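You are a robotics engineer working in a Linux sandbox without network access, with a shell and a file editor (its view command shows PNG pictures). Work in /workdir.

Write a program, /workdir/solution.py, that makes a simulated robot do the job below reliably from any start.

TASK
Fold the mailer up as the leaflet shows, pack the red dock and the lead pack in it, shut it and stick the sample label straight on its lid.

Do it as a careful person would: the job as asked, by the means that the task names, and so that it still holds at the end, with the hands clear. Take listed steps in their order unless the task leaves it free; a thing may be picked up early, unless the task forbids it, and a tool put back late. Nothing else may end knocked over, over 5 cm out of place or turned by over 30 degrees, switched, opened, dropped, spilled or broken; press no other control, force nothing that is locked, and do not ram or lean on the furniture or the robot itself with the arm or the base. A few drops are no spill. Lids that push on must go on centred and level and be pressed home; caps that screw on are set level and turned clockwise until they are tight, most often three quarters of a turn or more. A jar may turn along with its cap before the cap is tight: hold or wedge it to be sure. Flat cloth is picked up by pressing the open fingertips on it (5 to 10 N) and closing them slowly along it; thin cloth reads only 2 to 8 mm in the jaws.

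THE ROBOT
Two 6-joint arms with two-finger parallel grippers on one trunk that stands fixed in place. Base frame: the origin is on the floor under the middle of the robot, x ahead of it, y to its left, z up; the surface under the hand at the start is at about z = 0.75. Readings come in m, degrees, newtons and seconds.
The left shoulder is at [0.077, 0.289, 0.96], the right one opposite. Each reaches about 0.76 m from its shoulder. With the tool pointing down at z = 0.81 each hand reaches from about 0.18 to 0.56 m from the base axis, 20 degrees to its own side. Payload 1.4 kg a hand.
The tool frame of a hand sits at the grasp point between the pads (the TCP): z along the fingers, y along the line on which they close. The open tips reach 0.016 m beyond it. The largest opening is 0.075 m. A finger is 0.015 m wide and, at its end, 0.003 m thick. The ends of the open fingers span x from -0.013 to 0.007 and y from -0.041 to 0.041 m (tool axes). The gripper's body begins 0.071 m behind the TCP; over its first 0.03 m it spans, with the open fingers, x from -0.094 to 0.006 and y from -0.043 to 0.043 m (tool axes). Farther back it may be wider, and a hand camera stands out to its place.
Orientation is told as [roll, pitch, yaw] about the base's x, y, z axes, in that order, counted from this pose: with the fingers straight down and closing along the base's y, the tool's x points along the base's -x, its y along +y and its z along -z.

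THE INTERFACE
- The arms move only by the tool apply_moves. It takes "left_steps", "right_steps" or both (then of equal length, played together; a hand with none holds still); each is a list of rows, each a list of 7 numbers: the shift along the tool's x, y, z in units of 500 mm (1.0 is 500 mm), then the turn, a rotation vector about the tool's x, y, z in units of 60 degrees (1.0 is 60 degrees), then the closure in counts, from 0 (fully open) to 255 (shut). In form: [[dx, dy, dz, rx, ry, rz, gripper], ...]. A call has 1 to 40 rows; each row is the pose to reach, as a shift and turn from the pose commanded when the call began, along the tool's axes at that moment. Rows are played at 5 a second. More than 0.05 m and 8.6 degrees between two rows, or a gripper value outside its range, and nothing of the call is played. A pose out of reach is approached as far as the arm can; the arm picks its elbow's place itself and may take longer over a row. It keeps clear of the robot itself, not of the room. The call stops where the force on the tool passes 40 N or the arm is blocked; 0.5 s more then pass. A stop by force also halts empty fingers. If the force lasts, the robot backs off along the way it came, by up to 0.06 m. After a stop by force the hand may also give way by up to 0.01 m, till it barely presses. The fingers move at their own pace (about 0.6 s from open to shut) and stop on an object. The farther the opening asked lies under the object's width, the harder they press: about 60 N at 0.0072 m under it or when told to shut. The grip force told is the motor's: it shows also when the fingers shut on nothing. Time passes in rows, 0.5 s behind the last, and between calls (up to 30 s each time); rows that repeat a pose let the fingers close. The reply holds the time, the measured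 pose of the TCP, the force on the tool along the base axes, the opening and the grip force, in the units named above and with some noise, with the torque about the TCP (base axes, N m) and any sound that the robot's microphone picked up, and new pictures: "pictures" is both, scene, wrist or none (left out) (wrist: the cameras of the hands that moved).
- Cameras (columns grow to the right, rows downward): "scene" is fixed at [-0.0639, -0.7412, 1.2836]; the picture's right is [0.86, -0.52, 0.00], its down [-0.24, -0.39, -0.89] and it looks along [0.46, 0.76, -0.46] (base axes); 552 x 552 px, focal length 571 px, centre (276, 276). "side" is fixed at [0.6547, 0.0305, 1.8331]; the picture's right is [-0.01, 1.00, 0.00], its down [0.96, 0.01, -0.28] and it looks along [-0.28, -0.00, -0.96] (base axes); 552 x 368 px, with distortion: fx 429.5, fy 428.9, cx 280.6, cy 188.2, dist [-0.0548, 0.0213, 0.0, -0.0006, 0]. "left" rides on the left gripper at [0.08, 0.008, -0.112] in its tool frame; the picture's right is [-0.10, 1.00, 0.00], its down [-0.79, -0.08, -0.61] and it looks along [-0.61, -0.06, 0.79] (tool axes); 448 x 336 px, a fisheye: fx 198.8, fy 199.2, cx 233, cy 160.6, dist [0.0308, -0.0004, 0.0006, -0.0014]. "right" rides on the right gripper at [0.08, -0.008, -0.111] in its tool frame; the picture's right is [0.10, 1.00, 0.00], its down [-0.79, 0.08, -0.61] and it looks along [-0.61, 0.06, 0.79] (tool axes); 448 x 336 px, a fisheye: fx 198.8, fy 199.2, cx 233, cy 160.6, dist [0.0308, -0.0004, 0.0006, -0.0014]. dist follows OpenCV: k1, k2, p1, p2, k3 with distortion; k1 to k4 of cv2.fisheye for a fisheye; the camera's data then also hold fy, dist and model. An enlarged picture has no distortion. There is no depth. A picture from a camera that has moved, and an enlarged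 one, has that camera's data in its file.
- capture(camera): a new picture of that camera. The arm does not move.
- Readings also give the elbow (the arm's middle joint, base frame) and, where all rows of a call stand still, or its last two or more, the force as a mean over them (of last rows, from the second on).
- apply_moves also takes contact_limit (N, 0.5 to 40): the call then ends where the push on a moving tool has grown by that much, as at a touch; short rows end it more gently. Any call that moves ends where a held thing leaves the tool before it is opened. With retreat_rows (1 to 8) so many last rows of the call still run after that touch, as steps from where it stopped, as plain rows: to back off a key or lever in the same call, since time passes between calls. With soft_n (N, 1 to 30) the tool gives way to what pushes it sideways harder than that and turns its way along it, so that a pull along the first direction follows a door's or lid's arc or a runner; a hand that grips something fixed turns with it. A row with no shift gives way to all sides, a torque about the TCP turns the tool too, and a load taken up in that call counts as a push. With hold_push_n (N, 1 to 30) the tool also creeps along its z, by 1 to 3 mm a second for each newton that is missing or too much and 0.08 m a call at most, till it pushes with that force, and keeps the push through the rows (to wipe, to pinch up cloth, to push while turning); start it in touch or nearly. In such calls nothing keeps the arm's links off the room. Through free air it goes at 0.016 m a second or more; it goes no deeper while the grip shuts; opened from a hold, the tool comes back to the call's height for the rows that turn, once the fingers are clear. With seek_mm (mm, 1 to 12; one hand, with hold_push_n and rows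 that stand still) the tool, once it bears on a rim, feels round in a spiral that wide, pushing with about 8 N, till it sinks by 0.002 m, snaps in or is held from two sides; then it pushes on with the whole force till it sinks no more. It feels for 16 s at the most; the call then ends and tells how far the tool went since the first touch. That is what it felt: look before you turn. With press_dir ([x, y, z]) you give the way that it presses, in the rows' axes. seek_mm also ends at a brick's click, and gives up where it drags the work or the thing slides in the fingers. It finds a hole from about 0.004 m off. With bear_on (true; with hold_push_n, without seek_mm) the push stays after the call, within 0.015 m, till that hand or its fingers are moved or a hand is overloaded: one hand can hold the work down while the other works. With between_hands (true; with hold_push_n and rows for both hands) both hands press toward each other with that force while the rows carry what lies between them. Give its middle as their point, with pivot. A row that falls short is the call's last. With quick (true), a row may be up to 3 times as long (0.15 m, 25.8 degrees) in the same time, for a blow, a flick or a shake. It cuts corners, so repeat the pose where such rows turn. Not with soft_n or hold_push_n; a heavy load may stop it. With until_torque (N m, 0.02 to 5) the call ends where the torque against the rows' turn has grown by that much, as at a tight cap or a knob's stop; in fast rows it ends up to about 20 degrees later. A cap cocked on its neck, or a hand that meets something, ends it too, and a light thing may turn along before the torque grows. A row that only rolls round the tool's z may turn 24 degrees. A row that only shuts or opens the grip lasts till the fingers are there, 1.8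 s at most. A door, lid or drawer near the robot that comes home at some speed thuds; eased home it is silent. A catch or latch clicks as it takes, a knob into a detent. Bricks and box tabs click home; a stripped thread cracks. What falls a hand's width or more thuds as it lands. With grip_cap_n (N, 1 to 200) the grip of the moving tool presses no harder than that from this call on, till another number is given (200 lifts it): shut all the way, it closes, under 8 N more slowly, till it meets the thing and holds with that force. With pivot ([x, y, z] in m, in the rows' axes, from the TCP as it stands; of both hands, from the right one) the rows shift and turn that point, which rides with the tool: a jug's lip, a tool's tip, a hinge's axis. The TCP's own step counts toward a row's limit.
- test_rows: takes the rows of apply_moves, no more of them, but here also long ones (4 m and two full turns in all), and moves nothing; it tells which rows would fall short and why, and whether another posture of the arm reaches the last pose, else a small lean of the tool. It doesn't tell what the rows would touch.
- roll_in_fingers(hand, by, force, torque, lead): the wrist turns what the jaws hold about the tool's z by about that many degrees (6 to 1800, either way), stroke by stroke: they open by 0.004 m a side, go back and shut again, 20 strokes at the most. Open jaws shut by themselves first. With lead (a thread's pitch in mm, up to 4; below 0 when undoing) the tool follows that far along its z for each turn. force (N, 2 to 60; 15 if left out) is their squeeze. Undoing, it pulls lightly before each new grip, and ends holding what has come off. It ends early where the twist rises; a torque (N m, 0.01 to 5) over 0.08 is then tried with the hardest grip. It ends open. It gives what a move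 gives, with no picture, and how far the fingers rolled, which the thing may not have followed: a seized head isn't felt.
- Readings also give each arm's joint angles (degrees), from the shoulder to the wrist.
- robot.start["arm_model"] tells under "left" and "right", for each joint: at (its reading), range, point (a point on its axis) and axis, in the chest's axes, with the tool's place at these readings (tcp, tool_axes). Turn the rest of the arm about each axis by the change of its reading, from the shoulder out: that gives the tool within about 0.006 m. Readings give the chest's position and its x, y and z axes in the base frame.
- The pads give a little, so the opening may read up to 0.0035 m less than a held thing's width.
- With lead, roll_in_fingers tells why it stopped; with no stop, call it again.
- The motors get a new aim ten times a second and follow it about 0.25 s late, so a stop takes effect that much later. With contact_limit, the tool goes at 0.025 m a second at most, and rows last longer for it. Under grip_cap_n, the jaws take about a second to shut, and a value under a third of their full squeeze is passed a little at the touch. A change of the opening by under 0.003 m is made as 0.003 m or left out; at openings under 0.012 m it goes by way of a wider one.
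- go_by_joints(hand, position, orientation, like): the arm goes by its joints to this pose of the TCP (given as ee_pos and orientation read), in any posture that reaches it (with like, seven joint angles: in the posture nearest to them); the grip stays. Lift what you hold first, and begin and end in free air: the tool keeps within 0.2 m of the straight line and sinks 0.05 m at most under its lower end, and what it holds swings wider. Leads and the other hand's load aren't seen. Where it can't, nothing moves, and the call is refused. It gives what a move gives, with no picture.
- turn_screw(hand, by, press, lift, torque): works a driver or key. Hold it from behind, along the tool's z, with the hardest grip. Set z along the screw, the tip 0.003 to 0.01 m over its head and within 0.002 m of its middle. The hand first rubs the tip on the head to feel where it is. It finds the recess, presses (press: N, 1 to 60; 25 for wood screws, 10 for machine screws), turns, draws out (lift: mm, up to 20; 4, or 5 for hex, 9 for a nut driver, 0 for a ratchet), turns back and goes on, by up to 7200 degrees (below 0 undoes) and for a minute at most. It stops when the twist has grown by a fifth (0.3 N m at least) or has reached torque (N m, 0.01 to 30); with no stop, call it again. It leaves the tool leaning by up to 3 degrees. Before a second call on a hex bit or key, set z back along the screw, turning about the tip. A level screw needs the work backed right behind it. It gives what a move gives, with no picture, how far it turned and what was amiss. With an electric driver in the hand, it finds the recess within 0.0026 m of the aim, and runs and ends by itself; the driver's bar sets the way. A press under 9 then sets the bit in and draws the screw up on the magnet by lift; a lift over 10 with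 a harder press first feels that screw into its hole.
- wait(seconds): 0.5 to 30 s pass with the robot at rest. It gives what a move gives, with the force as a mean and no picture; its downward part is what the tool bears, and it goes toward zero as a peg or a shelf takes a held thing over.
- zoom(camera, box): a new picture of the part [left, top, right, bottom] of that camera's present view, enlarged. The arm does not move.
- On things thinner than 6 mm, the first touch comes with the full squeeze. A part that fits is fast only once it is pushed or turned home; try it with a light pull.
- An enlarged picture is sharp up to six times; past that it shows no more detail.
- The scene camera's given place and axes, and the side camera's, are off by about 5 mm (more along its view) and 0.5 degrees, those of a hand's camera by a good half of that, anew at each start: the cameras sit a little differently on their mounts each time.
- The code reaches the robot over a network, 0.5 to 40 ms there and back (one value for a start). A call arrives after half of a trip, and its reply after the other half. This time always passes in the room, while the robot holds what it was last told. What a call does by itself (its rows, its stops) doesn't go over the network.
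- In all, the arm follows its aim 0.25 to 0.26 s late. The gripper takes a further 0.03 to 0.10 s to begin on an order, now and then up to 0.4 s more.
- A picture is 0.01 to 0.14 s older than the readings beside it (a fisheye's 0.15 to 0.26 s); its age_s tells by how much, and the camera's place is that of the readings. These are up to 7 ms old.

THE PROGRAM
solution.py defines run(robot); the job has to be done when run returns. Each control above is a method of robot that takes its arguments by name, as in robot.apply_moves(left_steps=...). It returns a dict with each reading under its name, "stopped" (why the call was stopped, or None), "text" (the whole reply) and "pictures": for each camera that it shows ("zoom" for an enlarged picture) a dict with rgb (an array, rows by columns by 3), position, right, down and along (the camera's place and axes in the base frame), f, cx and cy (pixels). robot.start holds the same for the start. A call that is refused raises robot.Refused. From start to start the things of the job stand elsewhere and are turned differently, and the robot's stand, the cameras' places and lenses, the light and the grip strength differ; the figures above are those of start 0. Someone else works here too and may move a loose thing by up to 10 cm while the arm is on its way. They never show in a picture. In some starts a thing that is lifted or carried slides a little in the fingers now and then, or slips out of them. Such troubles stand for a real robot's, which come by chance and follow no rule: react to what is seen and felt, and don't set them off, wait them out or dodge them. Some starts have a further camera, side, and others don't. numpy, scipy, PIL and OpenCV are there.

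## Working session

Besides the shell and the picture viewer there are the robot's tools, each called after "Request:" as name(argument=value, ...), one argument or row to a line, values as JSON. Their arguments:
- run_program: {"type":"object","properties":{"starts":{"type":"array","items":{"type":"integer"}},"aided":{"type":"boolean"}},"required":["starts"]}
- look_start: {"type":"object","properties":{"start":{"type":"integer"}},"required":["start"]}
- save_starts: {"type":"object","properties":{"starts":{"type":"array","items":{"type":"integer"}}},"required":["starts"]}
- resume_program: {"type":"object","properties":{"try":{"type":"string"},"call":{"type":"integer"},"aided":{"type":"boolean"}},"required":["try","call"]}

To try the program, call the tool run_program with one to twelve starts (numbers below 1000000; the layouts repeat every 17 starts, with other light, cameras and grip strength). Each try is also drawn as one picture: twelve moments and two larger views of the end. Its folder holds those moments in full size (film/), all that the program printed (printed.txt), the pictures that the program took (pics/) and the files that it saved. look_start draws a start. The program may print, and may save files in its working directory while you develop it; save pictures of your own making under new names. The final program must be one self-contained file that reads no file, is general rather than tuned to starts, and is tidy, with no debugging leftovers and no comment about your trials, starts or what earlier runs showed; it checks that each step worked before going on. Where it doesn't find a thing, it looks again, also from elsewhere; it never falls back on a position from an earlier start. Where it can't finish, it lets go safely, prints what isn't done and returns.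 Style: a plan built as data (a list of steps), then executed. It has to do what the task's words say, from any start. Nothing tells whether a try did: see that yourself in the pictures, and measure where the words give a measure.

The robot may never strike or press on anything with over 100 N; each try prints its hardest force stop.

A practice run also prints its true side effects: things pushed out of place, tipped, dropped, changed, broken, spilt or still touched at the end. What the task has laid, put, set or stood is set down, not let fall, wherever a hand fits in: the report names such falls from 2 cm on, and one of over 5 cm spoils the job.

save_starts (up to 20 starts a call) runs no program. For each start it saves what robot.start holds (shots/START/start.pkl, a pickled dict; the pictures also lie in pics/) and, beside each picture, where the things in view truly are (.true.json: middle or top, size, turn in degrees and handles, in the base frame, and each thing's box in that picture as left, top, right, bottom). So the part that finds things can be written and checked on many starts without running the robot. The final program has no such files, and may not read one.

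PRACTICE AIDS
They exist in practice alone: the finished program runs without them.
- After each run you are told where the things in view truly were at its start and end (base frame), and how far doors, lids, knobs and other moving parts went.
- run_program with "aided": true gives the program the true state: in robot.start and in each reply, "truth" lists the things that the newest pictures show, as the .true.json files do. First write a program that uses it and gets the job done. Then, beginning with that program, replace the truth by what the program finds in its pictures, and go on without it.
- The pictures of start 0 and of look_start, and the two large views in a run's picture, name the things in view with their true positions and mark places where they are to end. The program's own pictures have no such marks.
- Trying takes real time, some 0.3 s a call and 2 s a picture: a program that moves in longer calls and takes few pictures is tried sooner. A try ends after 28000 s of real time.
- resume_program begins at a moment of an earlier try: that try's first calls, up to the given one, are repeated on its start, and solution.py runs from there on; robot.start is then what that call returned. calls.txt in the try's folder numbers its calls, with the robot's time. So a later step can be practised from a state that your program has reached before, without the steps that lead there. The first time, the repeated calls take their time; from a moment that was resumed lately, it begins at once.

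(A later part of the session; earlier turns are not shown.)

```bash
cd /workdir && cat src/g_acalib.py src/g_track.py
```

```text
# ---------------------------------------------------------------- calibration on the flat blank
TIP_BOX = (170, 105, 296, 199)
TIP_CORNERS = np.array([mm(5.5, -38.8, -0.3), mm(5.5, 38.8, -0.3)])


def fingertip_pixels(view):
    """The two open fingertips, dark against the card, or None."""
    red = view.smooth[..., 0]
    h, w = red.shape
    dark = (red < 0.5 * np.percentile(red[:h // 3], 50)) & ~is_bench(view.smooth)
    count, labels = cv2.connectedComponents(cv2.morphologyEx(dark.astype(np.uint8), cv2.MORPH_OPEN, np.ones((3, 3))))
    fingers = np.isin(labels, np.setdiff1d(labels[-5], [0]))
    tips = []
    for half in (np.arange(w) < w / 2, np.arange(w) >= w / 2):
        v, u = np.nonzero(fingers & half)
        if len(v) < 500:
            return None
        tip = np.array([u[v < v.min() + 4].mean(), v.min() - 0.5])
        if not is_card(view.colours(tip + np.array([[0, -6.], [-7, -4], [7, -4]]))).all():
            return None
        tips.append(tip)
    return np.array(tips)


def fit_arms(rig, sightings, tips, M):
    """Fits joint offsets, camera mounts and the blank's pose to what the hands saw of the blank."""
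    spread = np.r_[np.radians([1.5, 2, 2, 4, 4, 2]), np.radians([0.5] * 3), [0.005] * 3]

    def unpack(x):
        for k, arm in enumerate(rig.arms.values()):
            y = x[3 + 12 * k:15 + 12 * k] * spread
            arm.offset, arm.mount = y[:6], pose(rv(y[6:9]), y[9:])
        return M @ flat_pose(0.03 * x[0], 0.03 * x[1], 3 * x[2], 0)

    def misfit(x):
        blank, r = unpack(x), [x]
        for arm, q, lean, camera, on_blank, weight in sightings:
            seen, model = blank @ on_blank @ inv(camera) @ inv(arm.mount), arm.true_pose(q, lean)
            r += [weight * (seen - model)[:3, 3] / 0.0013, weight * log_rot(seen[:3, :3].T @ model[:3, :3]) / np.radians(0.25)]
        for arm, camera, rays in tips:
            r.append((unit(apply(inv(arm.mount @ camera), TIP_CORNERS)) - rays).ravel() / 0.001)
        return np.concatenate(r)
    fit = least_squares(misfit, np.zeros(27), loss='soft_l1', f_scale=2, max_nfev=15)
    return unpack(fit.x), misfit(fit.x)


def sighting(arm, view, M, weight=1.0):
    T = camera_from_blank(view, M)
    if T is None:
        return []
    camera = inv(arm.told) @ view.told
    return [(arm, arm.q.copy(), arm.lean.copy(), camera, inv(M) @ T, weight)]


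def home_pose(arm):
    return pose(tool_axes(0, 0, 15 * arm.s), [0.29, 0.28 * arm.s, 0.95])


CALIBRATION_POSES = [(40, 0, 100, 0, 0, 0), (20, 0, 55, 0, 0, 40), (-70, 0, 60, 10, -25, 70), (80, -30, 60, 0, -25, 20),
                     (20, 130, 70, -35, -10, -20), (0, 80, 60, 20, -10, -40)]


def calibrate(rig):
    views = {k: View(v) for k, v in rig.reply['pictures'].items()}
    for arm in rig.arms.values():
        rig.travel(arm, home_pose(arm))
    rig.flush()
    rig.fixed = {k: View(rig.call('capture', camera=k)['pictures'][k]) for k in views if k not in SIDE}
    M, score = find_blank(list(rig.fixed.values()))
    sightings, tips = [], []
    for arm in rig.arms.values():
        s = arm.s
        for k, (x, y, z, roll, pitch, yaw) in enumerate(CALIBRATION_POSES):
            T = rig.free_pose(arm, M @ pose(tool_axes(-s * roll, pitch, -s * yaw), mm(x, s * y, z)))
            if T is None:
                continue
            rig.travel(arm, T)
            rig.calm(arm)
            sightings += sighting(arm, rig.hand_view(arm), M)
            if k and not any(seen[0] is arm for seen in tips):
                view = rig.hand_view(arm, TIP_BOX)
                found = fingertip_pixels(view)
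                if found is not None:
                    tips.append((arm, inv(arm.told) @ view.told, view.rays(found)))
            if k == 0:
                M, _ = fit_arms(rig, sightings, tips, M)
        rig.travel(arm, home_pose(arm))
    M, r = fit_arms(rig, sightings, tips, M)
    log('cal', len(sightings), len(tips), np.sqrt((r[27:] ** 2).mean()))  # DEV
    rig.room.M, rig.room.folds = M, dict.fromkeys(NAMES[1:], 0.0)
    for view in rig.fixed.values():
        T = camera_from_blank(view, M, (14, 9, 6, 4, 3))
        log('fixed', T is not None)  # DEV
        view.T = view.T if T is None else T



# ---------------------------------------------------------------- following the mailer
NAMES = list(PANELS)
PARENTS = [None if parent is None else NAMES.index(parent) for parent, *_ in PANELS.values()]


def carried_by():
    """[a, b] tells whether panel b moves along when panel a is folded."""
    carried = np.eye(len(NAMES), dtype=bool)
    for k, parent in enumerate(PARENTS[1:], 1):
        carried[:, k] |= carried[:, parent]
    return carried


def edge_table():
    """Samples of all edges: their panel, the fold that they are the crease of (else 0), and point, direction and normal."""
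    rows = []
    for k, (_, _, _, outline) in enumerate(PANELS.values()):
        for sample in edge_samples(outline, 0.007):
            creases = [j for j, (_, at, axis, other) in enumerate(PANELS.values()) if j and k in (j, PARENTS[j])
                       and norm(np.cross(sample[0] - at, axis)) < 0.0003 and (other @ axis).min() < sample[0] @ axis < (other @ axis).max()]
            if k not in creases:
                rows.append((k, sum(creases), sample))
    return [np.array(column) for column in zip(*rows)]


CARRIED = carried_by()
EDGE_PANEL, EDGE_CREASE, EDGES = edge_table()


def ramp(x, low, high):
    return np.clip((x - low) / (high - low), 0, 1)


class Clues:
    """What a picture shows of card, bench and edges, and what stands in its way."""

    def __init__(self, view, balls, things, slack=(0.003, 0.7)):
        self.view, self.slack, rgb = view, slack, view.smooth
        warm = warmth(rgb)
        shades = np.stack([np.log(rgb.sum(-1) + 40), 4 * warm], -1)
        gx, gy = (cv2.Sobel(shades, -1, *order, scale=1 / 8) for order in ((1, 0), (0, 1)))
        tensor = cv2.GaussianBlur(np.stack([(gx * gx - gy * gy).sum(-1), (2 * gx * gy).sum(-1)], -1), (0, 0), 0.8)
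        card = ramp(warm, 0.04, 0.09) * ramp(rgb[..., 1] / (rgb[..., 0] + 1), 0.5, 0.6) * (rgb[..., 0] > rgb[..., 1])
        clear = view.inside(np.stack(np.meshgrid(*map(np.arange, view.size)), -1), 4).astype(np.uint8)
        rings = np.array([[np.cos(a), np.sin(a)] for a in np.linspace(0, 2 * np.pi, 12, endpoint=False)])
        for centre, radius in zip(balls, np.resize(RADII, len(balls))):
            ray = centre - view.T[:3, 3]
            if norm(ray) > radius + 0.03 and unit(ray) @ view.T[:3, 2] > 0.2:
                ring = centre + (radius + 0.002) * rings @ pointing(ray, view.T[:3, 0])[:, :2].T
                cv2.fillConvexPoly(clear, np.clip(view.project(ring), -9999, 9999).astype(np.int32), 0)
        self.shades, self.things = shades, list(things)
        self.maps = np.dstack([card, is_bench(rgb), clear, tensor]).astype(np.float32)

    def at(self, uv):
        """Card, bench, not hidden, and the two parts of the edges' direction."""
        u, v = np.moveaxis(np.clip(np.round(uv), 0, self.view.size - 1).astype(int), -1, 0)
        return np.moveaxis(self.maps[v, u], -1, 0)

    def in_sight(self, P, poses):
        """Whether points, in batches with their panels' poses, are not hidden by the mailer or other things."""
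        eye, seen = self.view.T[:3, 3], np.ones(P.shape[:-1], bool)
        rays = (P - eye).astype(np.float32).swapaxes(-1, -2)
        for planes in [PANEL_SLABS[k] @ inv(poses[..., k, :, :]) for k in range(len(NAMES))] + self.things:
            rate = planes[..., :3].astype(np.float32) @ rays + np.float32(1e-9)
            t = -(planes @ np.r_[eye, 1])[..., None].astype(np.float32) / rate
            enter, leave = np.where(rate < 0, t, 0).max(-2), np.where(rate > 0, t, 1).min(-2)
            seen &= (enter > leave) | ((1 - enter) * norm(P - eye) < 0.003)
        return seen

    def across(self, P, along, out):
        """Pixels of edge points, and the picture's directions across those edges, outward."""
        uv = self.view.project(P)
        normal = unit((self.view.project(P + 0.001 * along) - uv)[..., ::-1] * [-1, 1] + 1e-9)
        return uv, normal * np.where(((self.view.project(P + 0.001 * out) - uv) * normal).sum(-1) < 0, -1, 1)[..., None]

    def support(self, edges, poses):
        """For each edge sample: above 0 where the picture shows it, below where it does not, 0 where it is hidden."""
        uv, normal = self.across(*edges)
        _, _, clear, a, b = self.at(uv)
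        strength = np.sqrt(np.maximum(a * (normal[..., 0] ** 2 - normal[..., 1] ** 2) + 2 * b * normal.prod(-1), 0))
        card, bench, *_ = self.at(self.view.project(edges[0] - 0.005 * edges[2]))
        shown = np.maximum(card, self.at(uv - 2 * normal)[0]) * ramp(strength, 0.012, 0.06) * (1.6 - 0.6 * self.at(uv + 3 * normal)[0])
        return (shown - 0.45 - bench) * clear * self.in_sight(edges[0], poses)

    def match(self, edges, poses, reach):
        """The edge samples that are seen within reach: their index, how far off (pixels), and how that changes as they move."""
        uv, normal = self.across(*edges)
        index = np.nonzero(self.at(uv)[2] * self.in_sight(edges[0], poses))[0]
        uv, normal, P, s = uv[index], normal[index], edges[0][index], np.arange(-reach - 3, reach + 3.1, 0.5)
        line = uv[:, None] + normal[:, None] * s[:, None]
        shades = np.stack([map_coordinates(self.shades[..., k], line.T[::-1], order=1, mode='nearest').T for k in range(2)], -1)
        card, _, clear, *_ = self.at(line)
        strength = norm(shades[:, 7:-5] - shades[:, 5:-7])
        peak = (strength > np.roll(strength, 1, 1)) & (strength >= np.roll(strength, -1, 1)) & (abs(s[6:-6]) < reach)
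        merit = peak * np.sqrt(ramp(strength, 0.025, 0.5)) * card[:, :-12] * (2 - card[:, 12:]) * clear[:, 12:] * np.exp(-(s[6:-6] / reach) ** 2)
        good = np.nonzero(merit.max(1, initial=0) > 0.1)[0]
        k, P, normal = merit[good].argmax(1), P[good], normal[good]
        a, b, c = (strength[good, k + j] for j in (-1, 0, 1))
        slope = np.stack([((self.view.project(P + 1e-4 * e) - uv[good]) * normal).sum(1) / 1e-4 for e in np.eye(3)], 1)
        rim = CARD / 2 * abs((slope * np.cross(edges[1], edges[2])[index[good]]).sum(1)) * (1 - card[good, k + 12])
        self.expected = len(index)
        return index[good], s[k + 6] + 0.25 * (a - c) / (a - 2 * b + c - 1e-9) - rim, slope


def all_poses(M, folds):
    return np.stack(np.broadcast_arrays(*panel_poses(M, folds).values()), -3)


def placed_edges(poses, chosen):
    """Points, directions and normals of the chosen edge samples."""
    T = poses[..., EDGE_PANEL[chosen], :, :]
    P, along, out = (turned(T[..., :3, :3], EDGES[chosen, k]) for k in range(3))
    return P + T[..., :3, 3], along, out


def slide_to_fit(clues, M, folds, spread):
    """The mailer's rough place: where the pictures show card on it and bench round it."""
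    poses = all_poses(M, folds)
    P, _, out = placed_edges(poses, slice(None, None, 2))
    sets = []
    for points, sign in ((np.r_[P - 0.004 * out, P - 0.02 * out], 1), (np.r_[P + 0.004 * out, P + 0.02 * out], -1)):
        for c in clues:
            eye = c.view.T[:3, 3]
            sets.append((c, sign, apply(inv(M), points if sign > 0 else points[c.in_sight(eye + 3 * (points - eye), poses)])))

    def placed(X):
        return M @ flat_pose(0.01 * X[..., 0], 0.01 * X[..., 1], 3 * X[..., 2], 0)

    def cost(X):
        total = 0.2 * np.sqrt(1 + (X ** 2).sum(1))
        for c, sign, points in sets:
            card, bench, clear, *_ = c.at(c.view.project(apply(placed(X), points[None])))
            total += (clear * (0.3 * (1 - card) + 0.7 * bench if sign > 0 else card) - 0.3 * clear).sum(1)
        return total
    x = search(cost, 3, count=40, rounds=5, spread=spread)[1]
    return placed(search(cost, 3, x, count=30, rounds=4, spread=0.2 * spread)[1])


def fit_edges(clues, M, folds, free, unsure=(), reaches=(7, 5, 3, 2), anchor=0.02):
    """Fits the mailer's place, the free folds and each camera to the edges seen, leaving out the unsure panels.

    Gives the place, the folds, and the share of the edges in sight that were met."""
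    folds, turning = dict(folds), [NAMES.index(name) for name in free]
    chosen = np.nonzero(~CARRIED[[NAMES.index(name) for name in unsure]].any(0)[EDGE_PANEL])[0]
    spread = np.concatenate([[anchor, anchor, 10 * anchor], np.full(len(free), 0.1)] + [np.repeat([c.slack[0], np.radians(c.slack[1])], 3) for c in clues])
    total, first = np.zeros(len(spread)), 3 + len(free)
    for reach in reaches:
        poses, rows, misses = all_poses(M, folds), [], []
        edges = placed_edges(poses, chosen)
        for n, c in enumerate(clues):
            index, miss, slope = c.match(edges, poses, reach)
            P, J = edges[0][index], np.zeros((len(index), len(spread)))
            J[:, :2], J[:, 2] = slope[:, :2], np.cross(P - M[:3, 3], slope)[:, 2]
            for column, k in enumerate(turning, 3):
                _, at, axis, _ = PANELS[NAMES[k]]
                J[:, column] = CARRIED[k, EDGE_PANEL[chosen[index]]] * (np.cross(P - apply(poses[k], at), slope) @ poses[k, :3, :3] @ axis)
            J[:, first + 6 * n:first + 6 * n + 6] = -np.c_[slope, np.cross(P - c.view.T[:3, 3], slope)]
            rows.append(J * spread)
            misses.append(miss)
        J, miss, x = np.concatenate(rows), np.concatenate(misses), np.zeros(len(spread))
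        for scale in (0.6, 0.35, 0.25):
            weight = 1 / (1 + ((miss - J @ x) / (scale * reach)) ** 2)
            x = np.linalg.solve(J.T @ (J * weight[:, None]) + np.eye(len(x)), J.T @ (weight * miss) - total)
        total, met, x = total + x, (abs(miss - J @ x) < 1).sum(), x * spread
        M = shift([*x[:2], 0]) @ M @ pose(rv(x[2] * EZ), np.zeros(3))
        folds.update({name: folds[name] + np.degrees(a) for name, a in zip(free, x[3:])})
        for c, y in zip(clues, x[first:].reshape(-1, 6)):
            c.view.T = pose(rv(y[3:]) @ c.view.T[:3, :3], c.view.T[:3, 3] + y[:3])
    return M, folds, met / max(sum(c.expected for c in clues), 40)


def search_folds(clues, M, folds, name, free, worked):
    """The likeliest angles of a panel and of all that hang on it, and how well the pictures support them."""
    k, expected = NAMES.index(name), folds.get(name, 0.0)
    rigid = CARRIED[k] & ~CARRIED[[NAMES.index(other) for other in worked if other != name and CARRIED[k, NAMES.index(other)]]].any(0)
    chosen = np.nonzero(rigid[EDGE_PANEL])[0]
    bent = np.array([90] + [abs(folds[other]) for other in NAMES[1:]])
    angles, own = np.array([expected]), np.zeros(1)
    if name in free:
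        low, high = (0 if PARENTS[k] == 0 else -75, 130) if name in worked else (expected - 30, expected + 30)
        angles = np.r_[expected, np.arange(max(low, 0) if PARENTS[k] == 0 else low, high, 1.5)]
        poses = all_poses(M, {**folds, name: angles})
        edges = placed_edges(poses, chosen)
        support = sum(c.support(edges, poses) for c in clues) * np.interp(bent[EDGE_CREASE[chosen]], [0, 40], [0.4, 1])
        doubt = np.minimum(abs(angles - expected) / (40 if name in worked else 4), 5) + 100 * (edges[0][..., 2].min(1) < TABLE_Z - 0.012)
        own, whole = support[:, EDGE_PANEL[chosen] == k].sum(1) - doubt, support.sum(1) - doubt
        tries = [whole.argmax()]
        for j in np.argsort(-np.maximum(own, whole)):
            if len(tries) < (3 if name in worked and CARRIED[k].sum() > 1 else 1) and abs(angles[tries] - angles[j]).min() > 5:
                tries.append(j)
        angles, own = angles[tries], own[tries]
    results = []
    for angle, score in zip(angles, own):
        found = {**folds, name: angle} if k else folds
        for child in (NAMES[j] for j, parent in enumerate(PARENTS) if parent == k):
            more, found = search_folds(clues, M, found, child, free, worked)
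            score += more
        results.append((score, found))
    return max(results, key=lambda result: result[0])


def track(clues, M, folds, free, worked, spread=1.5):
    """The mailer's place and folds, and how sure they are. folds holds what is expected of the panels that were worked on."""
    M = slide_to_fit(clues, M, folds, spread)
    M, _, _ = fit_edges(clues, M, folds, [], worked)
    _, folds = search_folds(clues, M, folds, 'floor', [name for name in free if not name.startswith('top')], worked)
    return fit_edges(clues, M, folds, free, reaches=(4, 3, 2, 2))


def watch_pose(rig, arm, swing=0.0):
    M = rig.room.M
    return rig.free_pose(arm, pose(rot(EZ, yaw_of(M) / 2 + swing), M[:3, 3]) @ pose(pointing([0.15, -0.45 * arm.s, -1], -EX), mm(-15, 160 * arm.s, 135)))


def box_round(view, point, radius):
    half = view.f[0] * radius / norm(point - view.T[:3, 3]) * view.size / view.size[1]
    corner = np.clip(view.project(point) - half, 0, np.maximum(view.size - 2 * half, 0))
    return [int(v) for v in (*corner, *np.minimum(corner + 2 * half, view.size))]


def fixed_view(rig, camera, point, radius):
    """An enlarged picture of what lies round a point, placed by the camera's corrected pose."""
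    whole = rig.fixed[camera]
    view = View(rig.call('zoom', camera=camera, box=box_round(whole, point, radius))['pictures']['zoom'])
    view.T = whole.T @ inv(whole.told) @ view.told
    return view


def clues_of(rig, view, **options):
    balls = np.concatenate([arm_balls(arm.hand, ik(arm.hand, arm.pose), arm.width) for arm in rig.arms.values()])
    return Clues(view, balls, rig.room.things.values(), **options)


def watch(rig, swing=0.0):
    """Pictures of the mailer from both hands, drawn back, and from the scene camera."""
    for arm in sorted(rig.arms.values(), key=lambda arm: len(arm.queue)):
        with contextlib.suppress(Trouble):
            if (T := watch_pose(rig, arm, swing)) is not None:
                rig.travel(arm, T, None if arm.load else OPEN)
            rig.calm(arm)
    with contextlib.suppress(Trouble):
        rig.flush()
    views = [rig.hand_view(arm) for arm in rig.arms.values()]
    return [clues_of(rig, view) for view in views] + [clues_of(rig, fixed_view(rig, 'scene', apply(rig.room.M, mm(50, 0, 40)), 0.24), slack=(0.002, 0.15))]


def readings(room, clues):
    """What the pictures may show of the mailer, with ever less trust in what was expected."""
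    locked = [name for name in NAMES if name.split()[-1] in room.clicked and 'wing' not in name or room.clicked and name in ('front', 'back')]
    loose = [name for name in NAMES[1:] if name not in locked]
    worked = [name for name in loose if name in room.worked or 'ear' in name and PANELS[name][0] in room.worked and abs(room.folds[name]) < 45]
    bent = [name for name in loose if name in worked or abs(room.folds[name]) > 2]
    for spread, free, unsure in ((1.5, bent, worked), (4, loose, bent), (7, loose, loose)):
        yield track(copy.deepcopy(clues), room.M, {**room.folds, **dict.fromkeys(locked, 90.0)}, free, unsure, spread)


def look(rig):
    """Sees where the mailer lies and how it is folded; in doubt, with a wider search and from elsewhere."""
    room, results = rig.room, []
    for swing in (0, 20, -20):
        clues = watch(rig, swing)
        dump(rig, 'look', clues)  # DEV
        for result in readings(room, clues):
            results.append(result)
            M, folds, sure = max(results, key=lambda result: result[2])
            if sure > 0.5 - 0.025 * len(results):
                room.M, room.worked = M, {}
                room.folds.update(folds)
                report(rig, sure, len(results))  # DEV
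                return
    raise Trouble('the mailer cannot be made out')


def hand_error(rig, arm):
    """The move from where a hand is thought to be to where its camera sees it against the mailer."""
    room, clue = rig.room, clues_of(rig, rig.hand_view(arm), slack=(0.004, 0.8))
    dump(rig, 'near', [clue], tip=arm.pose)  # DEV
    thought = clue.view.T.copy()
    sure = fit_edges([clue], room.M, room.folds, [], reaches=(12, 8, 5, 3, 2), anchor=1e-5)[2]
    error = clue.view.T @ inv(thought)
    log('   near', round(sure, 2), ((error @ arm.pose - arm.pose)[:3, 3] @ room.M[:3, :3] * 1e3).round(1), np.degrees(log_rot(error[:3, :3])).round(1))  # DEV
    if sure < 0.2:
        raise Trouble('the mailer is not as it was')
    return error
```

```bash
cd /workdir && cat src/g_zsurvey.py src/h_stroke.py
```

```text
# ---------------------------------------------------------------- the other things
# Each has a frame on the bench, with x along its long side.
def tier(length, width, z):
    return np.array([[x * length / 2, y * width / 2, z] for x in (-1, 1) for y in (-1, 1)]) / 1000


def greens(rgb):
    return [(rgb[..., 1] > 1.3 * rgb[..., 0]) & (rgb[..., 1] > 1.1 * rgb[..., 2])]


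def reds(rgb):
    return [rgb[..., 0] > level * rgb[..., 1:].max(-1) + 5 for level in (1.25, 1.55, 1.9)]


def whites(rgb):
    return [(rgb.min(-1) > level) & (rgb.min(-1) > 0.72 * rgb.max(-1)) for level in (70, 100, 130, 160, 195)]


def tint(view, T, xs, ys, z):
    return view.colours(view.project(apply(T, [mm(x, y, z) for x in xs for y in ys]))).mean(0) + 1


def lacks_stripe(view, T):
    """The pack's top is white but for a deep blue end."""
    _, green, blue = tint(view, T, (-32, -18), (-9, 0, 9), 23) / tint(view, T, (-8, 20), (-12, 12), 23)
    return 0.005 * max(1.55 - blue / green, 0)


def off_feeder(view, T):
    """The label lies on a dark feeder, and the end with the bar code stands out."""
    bars, gap_in_text, feeder = (tint(view, T, xs, range(-16, 17, 2), 75).sum() for xs in ((-23, -20, -17), (17, 20, 23), (52, 60, 68)))
    return 0.001 * (bars > gap_in_text) + (feeder > 0.5 * gap_in_text)


# The corners of each thing, and the looks that it may have: an outline in some colours, and what speaks against it.
SHAPES = {'tray': np.r_[tier(196, 106, 0), tier(196, 106, 12)], 'pack': np.r_[tier(70, 36, 3), tier(70, 36, 23)],
          'dock': np.r_[tier(60, 40, 9), tier(55, 30, 43)[:2], tier(55, 29, 52)[2:]], 'label': tier(80, 60, 75)}
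LOOKS = {'tray': [(SHAPES['tray'], greens, lambda *_: -0.002)], 'dock': [(SHAPES['dock'], reds, lambda *_: -0.001)],
         'pack': [(tier(49, 36, 23) + mm(10.5, 0, 0), whites, lacks_stripe), (tier(70, 36, 22), whites, lambda *_: 0.0018)],
         'label': [(SHAPES['label'], whites, off_feeder)], 'stuck label': [(tier(80, 60, 66), whites, lambda *_: 0)]}


def outlines(mask):
    mask = cv2.morphologyEx(cv2.morphologyEx(np.uint8(mask), cv2.MORPH_CLOSE, np.ones((3, 3))), cv2.MORPH_OPEN, np.ones((3, 3)))
    return [c[:, 0] for c in cv2.findContours(mask, cv2.RETR_EXTERNAL, cv2.CHAIN_APPROX_NONE)[0] if len(c) > 40]


def fit_outline(view, outline, corners):
    """The place of a convex thing that would show that outline, and the misfit (m)."""
    eye, rays = view.T[:3, 3], view.rays(outline[::len(outline) // 80 + 1]) @ view.T[:3, :3].T
    middle = view.on_plane(outline.mean(0), TABLE_Z + corners[:, 2].mean())
    if not (-0.1 < middle[0] < 0.85 and abs(middle[1]) < 0.8) or rays[:, 2].max() > -0.15:
        return None, 1.0
    across, distance = pointing(middle - eye, view.T[:3, 0]), norm(middle - eye)

    def flat(rays):
        rays = rays @ across
        return distance * rays[:, :2] / rays[:, 2:]

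    def placed(x):
        return flat_pose(*x) @ shift(-corners.mean(0) * [1, 1, 0])

    def hull(x):
        return ConvexHull(flat(apply(placed(x), corners) - eye))

    def misfit(x):
        sides = hull(x).equations
        return (seen @ sides[:, :2].T + sides[:, 2]).max(1) + 0.5 * distance / view.f[0]
    seen = flat(rays)
    if not 0.6 < cv2.contourArea(np.float32(1000 * seen)) / 1e6 / hull([*middle[:2], 45]).volume < 1.6:
        return None, 1.0
    firsts = sorted(([*middle[:2], yaw] for yaw in range(-180, 180, 24)), key=lambda x: np.minimum(abs(misfit(x)), 0.008).mean())
    fit = min((least_squares(misfit, x, x_scale=[1, 1, 1500], loss='cauchy', f_scale=0.001, max_nfev=12) for x in firsts[:3]), key=lambda fit: fit.cost)
    return placed(fit.x), np.minimum(abs(fit.fun), 0.005).mean()


def find_thing(clues, name):
    """Where the pictures show a thing best, or None."""
    found = [(0.0038, None)]
    for c in clues:
        for corners, masks, doubt in LOOKS[name]:
            for outline in (outline for mask in masks(c.view.smooth) for outline in outlines(mask & (c.maps[..., 2] > 0))):
                T, misfit = fit_outline(c.view, outline, corners)
                if T is not None:
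                    found += [(misfit + norm(T[:3, 3] - c.view.T[:3, 3]) / c.view.f[0] + doubt(c.view, place), place)
                              for place in (T, T @ turn_about(corners.mean(0), EZ, 180))]
    log('   find', name, round(min(f[0] for f in found) * 1e3, 1))  # DEV
    return min(found, key=lambda f: f[0])[1]


def note_thing(room, name, T):
    room.places[name] = T
    length, width, height = SHAPES[name].max(0)
    room.things[name] = block(T, 2 * length + 0.004, 2 * width + 0.004, 0, height + 0.003)
    if name == 'label':
        room.things['feeder'] = block(T @ shift(mm(43, 0, 0)), 0.118, 0.12, 0, 0.075)


def map_bench(room, clues):
    """How far each spot of the bench lies from its edge and from all that stands on it."""
    grid = BENCH_CORNER + BENCH_CELL * np.stack(np.meshgrid(np.arange(120), np.arange(200), [0], indexing='ij'), -1)[:, :, 0]
    _, bench, clear, *_ = np.stack([c.at(c.view.project(grid)) for c in clues], 1)
    under = slab_distances(PANEL_SLABS @ inv(all_poses(room.M, room.folds)), grid).min(0) < 0.012
    free = cv2.morphologyEx(np.uint8((bench * clear).any(0) | under), cv2.MORPH_OPEN, np.ones((3, 3)))
    labels = cv2.connectedComponents(free)[1]
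    free, within = labels == np.median(labels[under]), np.zeros_like(free)
    cv2.fillConvexPoly(within, cv2.convexHull(np.argwhere(free.T)), 1)
    free = cv2.morphologyEx(within & (free | ~clear.any(0)), cv2.MORPH_CLOSE, np.ones((5, 5)))
    room.bench = BENCH_CELL * (cv2.distanceTransform(free, cv2.DIST_L2, 3) - cv2.distanceTransform(1 - free, cv2.DIST_L2, 3))


def overview(rig, swing=0):
    """Pictures of the whole bench from both raised hands and from the fixed cameras."""
    for arm in rig.arms.values():
        rig.travel(arm, home_pose(arm) @ pose(rot(EZ, swing * arm.s), np.zeros(3)), OPEN)
        rig.calm(arm)
    views = [rig.hand_view(arm) for arm in rig.arms.values()]
    for camera, known in rig.fixed.items():
        views.append(View(rig.call('capture', camera=camera)['pictures'][camera]))
        views[-1].T = known.T
    return [clues_of(rig, view) for view in views]


def survey(rig):
    room, clues = rig.room, overview(rig, 25) + overview(rig, -15)
    for name in SHAPES:
        if (T := find_thing(clues, name)) is not None:
            note_thing(room, name, T)
    map_bench(room, clues)


# ---------------------------------------------------------------- strokes
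PAD, TIPS = mm(5.5, 0, 0), mm(5.5, 2.5, 0)       # half the size of a pad's end and of the shut fingertips


def key(point, axes, opening=SHUT, push=NO_PUSH, folds=None, finger=0, half=TIPS, toward=-EZ, against=None, share=0.0,
        back=0.0, moved=np.eye(4), step=0.008, ways=(), feel=()):
    """One moment of a stroke: the hand, turned like axes, has its fingertips at point.

    finger (1 or -1) means the inner end of one finger instead. Of a patch of that half size, the corner is meant that
    leads toward; against is a panel's slab that the fingers must stay behind. share blends the stroke's first and
    last free turn, back draws the hand back along its fingers, and moved then carries the whole pose along.
    step is how far a row goes on the way there; ways are the directions in which the work holds the hand back,
    and feel those in which a touch tells where the work truly is."""
    return dict(point=np.array(point, float), axes=axes, opening=opening, push=wrench(push), folds=folds or {},
                finger=finger, half=half, toward=toward, against=against, share=share, back=back, moved=moved, step=step,
                ways=np.reshape(ways, (-1, 3)), feel=np.reshape(feel, (-1, 3)))


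def overlap(k, R, p):
    """How far the fingers reach through the panel that they push."""
    balls = np.concatenate([(FINGER + [0, k['opening'] / 2, 0, 0]) * [1, s, 1, 1] for s in (1, -1) if s * k['finger'] >= 0])
    centres = apply(pose(R, p), balls[:, :3])
    beside = np.maximum((centres @ k['against'][:8, :3].T + k['against'][:8, 3]).max(-1) - 0.003, 0)
    return np.maximum(((centres - k['point']) @ k['toward'] + balls[:, 3] - 0.001 - 3 * beside).max(-1), 0)


class Stroke:
    """A hand's way, told in the frame of the work, with some freedom in how the hand is turned.

    It comes through free air, meets the work, works and leaves: four lists of keys.
    freedom holds rotation vectors (degrees) for its beginning and its end; slide holds shifts of the whole way."""

    def __init__(self, arm, frame, parts, freedom, touching, slide=(), reach=0.03):
        self.arm, self.frame, self.keys, self.touching, self.reach = arm, frame, sum(parts, []), touching, reach
        self.meets, self.works, self.leaves, _ = np.cumsum([len(part) for part in parts])
        self.freedom = [np.radians(np.reshape(f, (-1, 3))) for f in freedom]
        self.slide = np.reshape(slide, (-1, 3))
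        self.size = sum(map(len, self.freedom)) + len(self.slide)
        self.x, self.price = np.zeros(self.size), np.full(self.size, 0.03)
        self.openings = np.array([k['opening'] for k in self.keys])

    @property
    def pushes(self):
        return np.array([k['push'] for k in self.keys]) @ np.kron(np.eye(2), self.frame[:3, :3].T)

    def poses(self, X=None):
        if X is None:
            return self.poses(self.x[None])[:, 0]
        first, change, slide = np.split(2 * np.tanh(X / 2), np.cumsum([len(f) for f in self.freedom]), 1)
        first, poses = rv(first @ self.freedom[0]), []
        for k in self.keys:
            R = (rv(k['share'] * change @ self.freedom[1]) @ first if k['share'] else first) @ k['axes']
            corner = k['finger'] * k['opening'] / 2 * EY + k['half'] * np.tanh(8 * k['toward'] @ R)
            p = k['point'] + slide @ self.slide - turned(R, corner)
            if k['against'] is not None:
                p = p - overlap(k, R, p)[:, None] * k['toward']
            poses.append(self.frame @ k['moved'] @ pose(R, p - k['back'] * R[..., 2]))
        return np.array(poses)

    def play(self, rig, first, last=None):
        part = slice(first, last)
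        if self.keys[part]:
            steps = np.array([k['step'] for k in self.keys[part]])
            rig.move(self.arm, self.poses()[part], self.openings[part], self.pushes[part], steps, 5.0)

    def come(self, rig):
        rig.travel(self.arm, self.poses()[0], self.openings[0])
        self.arm.at_work = True
        self.play(rig, 1, self.meets)

    def sight(self, rig):
        """Corrects the way by what the hand's own camera sees of the mailer."""
        rig.calm(self.arm)
        self.frame = inv(hand_error(rig, self.arm)) @ self.frame
        self.play(rig, self.meets - 1, self.meets)
        rig.settle(self.arm, 0.0025, 2)

    def meet(self, rig):
        arm = self.arm
        for n in range(self.meets, self.works):
            self.play(rig, n, n + 1)
            feel = self.keys[n]['feel'] @ self.frame[:3, :3].T
            for _ in range(3 * len(feel)):
                rig.flush()
                short = np.clip(feel @ (arm.pose - arm.goal)[:3, 3], -0.005, 0.005)
                self.frame = shift(short @ feel) @ self.frame
                log('    feel', (short * 1e3).round(1))  # DEV
                if short.min() > -0.001 or len(feel) > 1:
                    break
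                self.play(rig, n, n + 1)

    def begin(self, rig):
        if self.tight > 0.9:
            why(self, rig.room)  # DEV
            raise NoRoom('there is no room for the %s hand' % self.arm.hand)
        self.come(rig)
        self.sight(rig)
        self.meet(rig)

    def work(self, rig):
        """Plays key by key, pushing on harder where the hand is held back. False if the hand lost its way."""
        arm, poses, extra = self.arm, self.poses(), np.zeros(3)
        for n in range(self.works, self.leaves):
            k = self.keys[n]
            ways = k['ways'] @ self.frame[:3, :3].T
            extra = ways @ extra @ ways
            for _ in range(3 if n == self.leaves - 1 else 1):
                rig.move(arm, poses[n], k['opening'], self.pushes[n] + wrench(extra), k['step'], 5.0)
                rig.flush()
                miss = (arm.goal - arm.pose)[:3, 3]
                log('    ', n, '@%d' % rig.robot.n, (miss @ self.frame[:3, :3] * 1e3).round(), (ways @ extra).round(1), ang(rig, *k['folds']), [round(a) for a in k['folds'].values() if np.ndim(a) == 0], ang(rig, *WATCH), 'w', round(arm.width * 1e3), round(k['opening'] * 1e3))  # DEV
                snap(rig)  # DEV
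                if norm(miss) > 0.025:
                    return False
                leads = give(arm.hand, arm.aim, ways)
                extra = np.clip(ways @ extra + 0.8 * np.linalg.solve(leads * STIFFNESS @ leads.T, ways @ miss), -5, 5) @ ways
                if norm(ways @ miss) < 0.003:
                    break
        return True

    def leave(self, rig):
        if self.arm.at_work:
            self.play(rig, self.leaves)
        self.arm.at_work = False

    def bodies(self):
        return self.arm.bodies(self.poses(), self.openings, self.pushes)

    def tightness(self, X, room, others=None, weight=1.0, moves=None):
        """How tight the way is at each key: 0 with room to spare, 1 at a touch or a joint's stop."""
        arm, tight = self.arm, []
        for n, (k, T, push) in enumerate(zip(self.keys, self.poses(X), self.pushes)):
            q = ik(arm.hand, T if moves is None else moves @ T)
            balls, led = arm_balls(arm.hand, q, k['opening']), q - arm.offset + give(arm.hand, q, push)
            touching = self.touching if self.meets <= n < len(self.keys) - 1 else ()
            parts = [room.crowding(balls, k['folds'], touching, self.reach, moves), strain(q - arm.offset), strain(led)]
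            if k['against'] is None:
                parts.append(1 - T[:, :3, 2] @ (self.frame @ k['moved'])[:3, :3] @ k['toward'] / 0.15)
            if others is not None:
                parts.append(weight * others.crowding(balls))
                if push.any():
                    parts.append(weight * others.crowding(arm_balls(arm.hand, led, k['opening'])))
            tight.append(np.max(parts, 0))
        return np.array(tight)

    def choose(self, room, others=None, weight=1.0, spread=1.0):
        """Picks the free turns that leave the most room; others is the other arm's sweep."""
        def cost(X):
            tight = self.tightness(X, room, others, weight) ** 2
            return tight.max(0) + 0.3 * tight.mean(0) + X ** 2 @ self.price
        self.cost, self.x = search(cost, self.size, self.x, count=40, rounds=5, spread=spread)
        self.tight = self.tightness(self.x[None], room, others).max()
        return self


def best_of(strokes, room, others=None):
    return min((s.choose(room, others) for s in strokes), key=lambda s: s.cost)


def plan_pair(room, strokes, holds):
    """The best stroke of one hand together with a hold of the other."""
    pairs, strokes = [], sorted((s.choose(room) for s in strokes), key=lambda s: s.cost)
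    for attempt in range(4):
        for stroke in map(copy.copy, strokes):
            if pairs and stroke.cost > pairs[0][0] - 0.05:
                break
            hold = holds(stroke)
            if attempt % 2:
                stroke.choose(room, Sweep(hold.choose(room).bodies()), 0.2)
            for weight in (0.3, 1.0):
                hold.choose(room, Sweep(stroke.bodies()), weight, 0.8)
                stroke.choose(room, Sweep(hold.bodies()), weight, 0.7)
                if hold.tight < 0.3:
                    break
            hold.tight = hold.tightness(hold.x[None], room, Sweep(stroke.bodies())).max()
            pairs = sorted(pairs + [(stroke.cost + hold.cost, stroke, hold)], key=lambda pair: pair[0])
        _, stroke, hold = pairs[0]
        if not 0.5 + 0.1 * attempt < max(stroke.tight, hold.tight) < 2.5 - 0.5 * attempt:
            break
    log('   plan', stroke.arm.hand, attempt, round(stroke.tight, 2), stroke.x.round(1), round(hold.tight, 2), hold.x.round(1))  # DEV
    return stroke, hold
```

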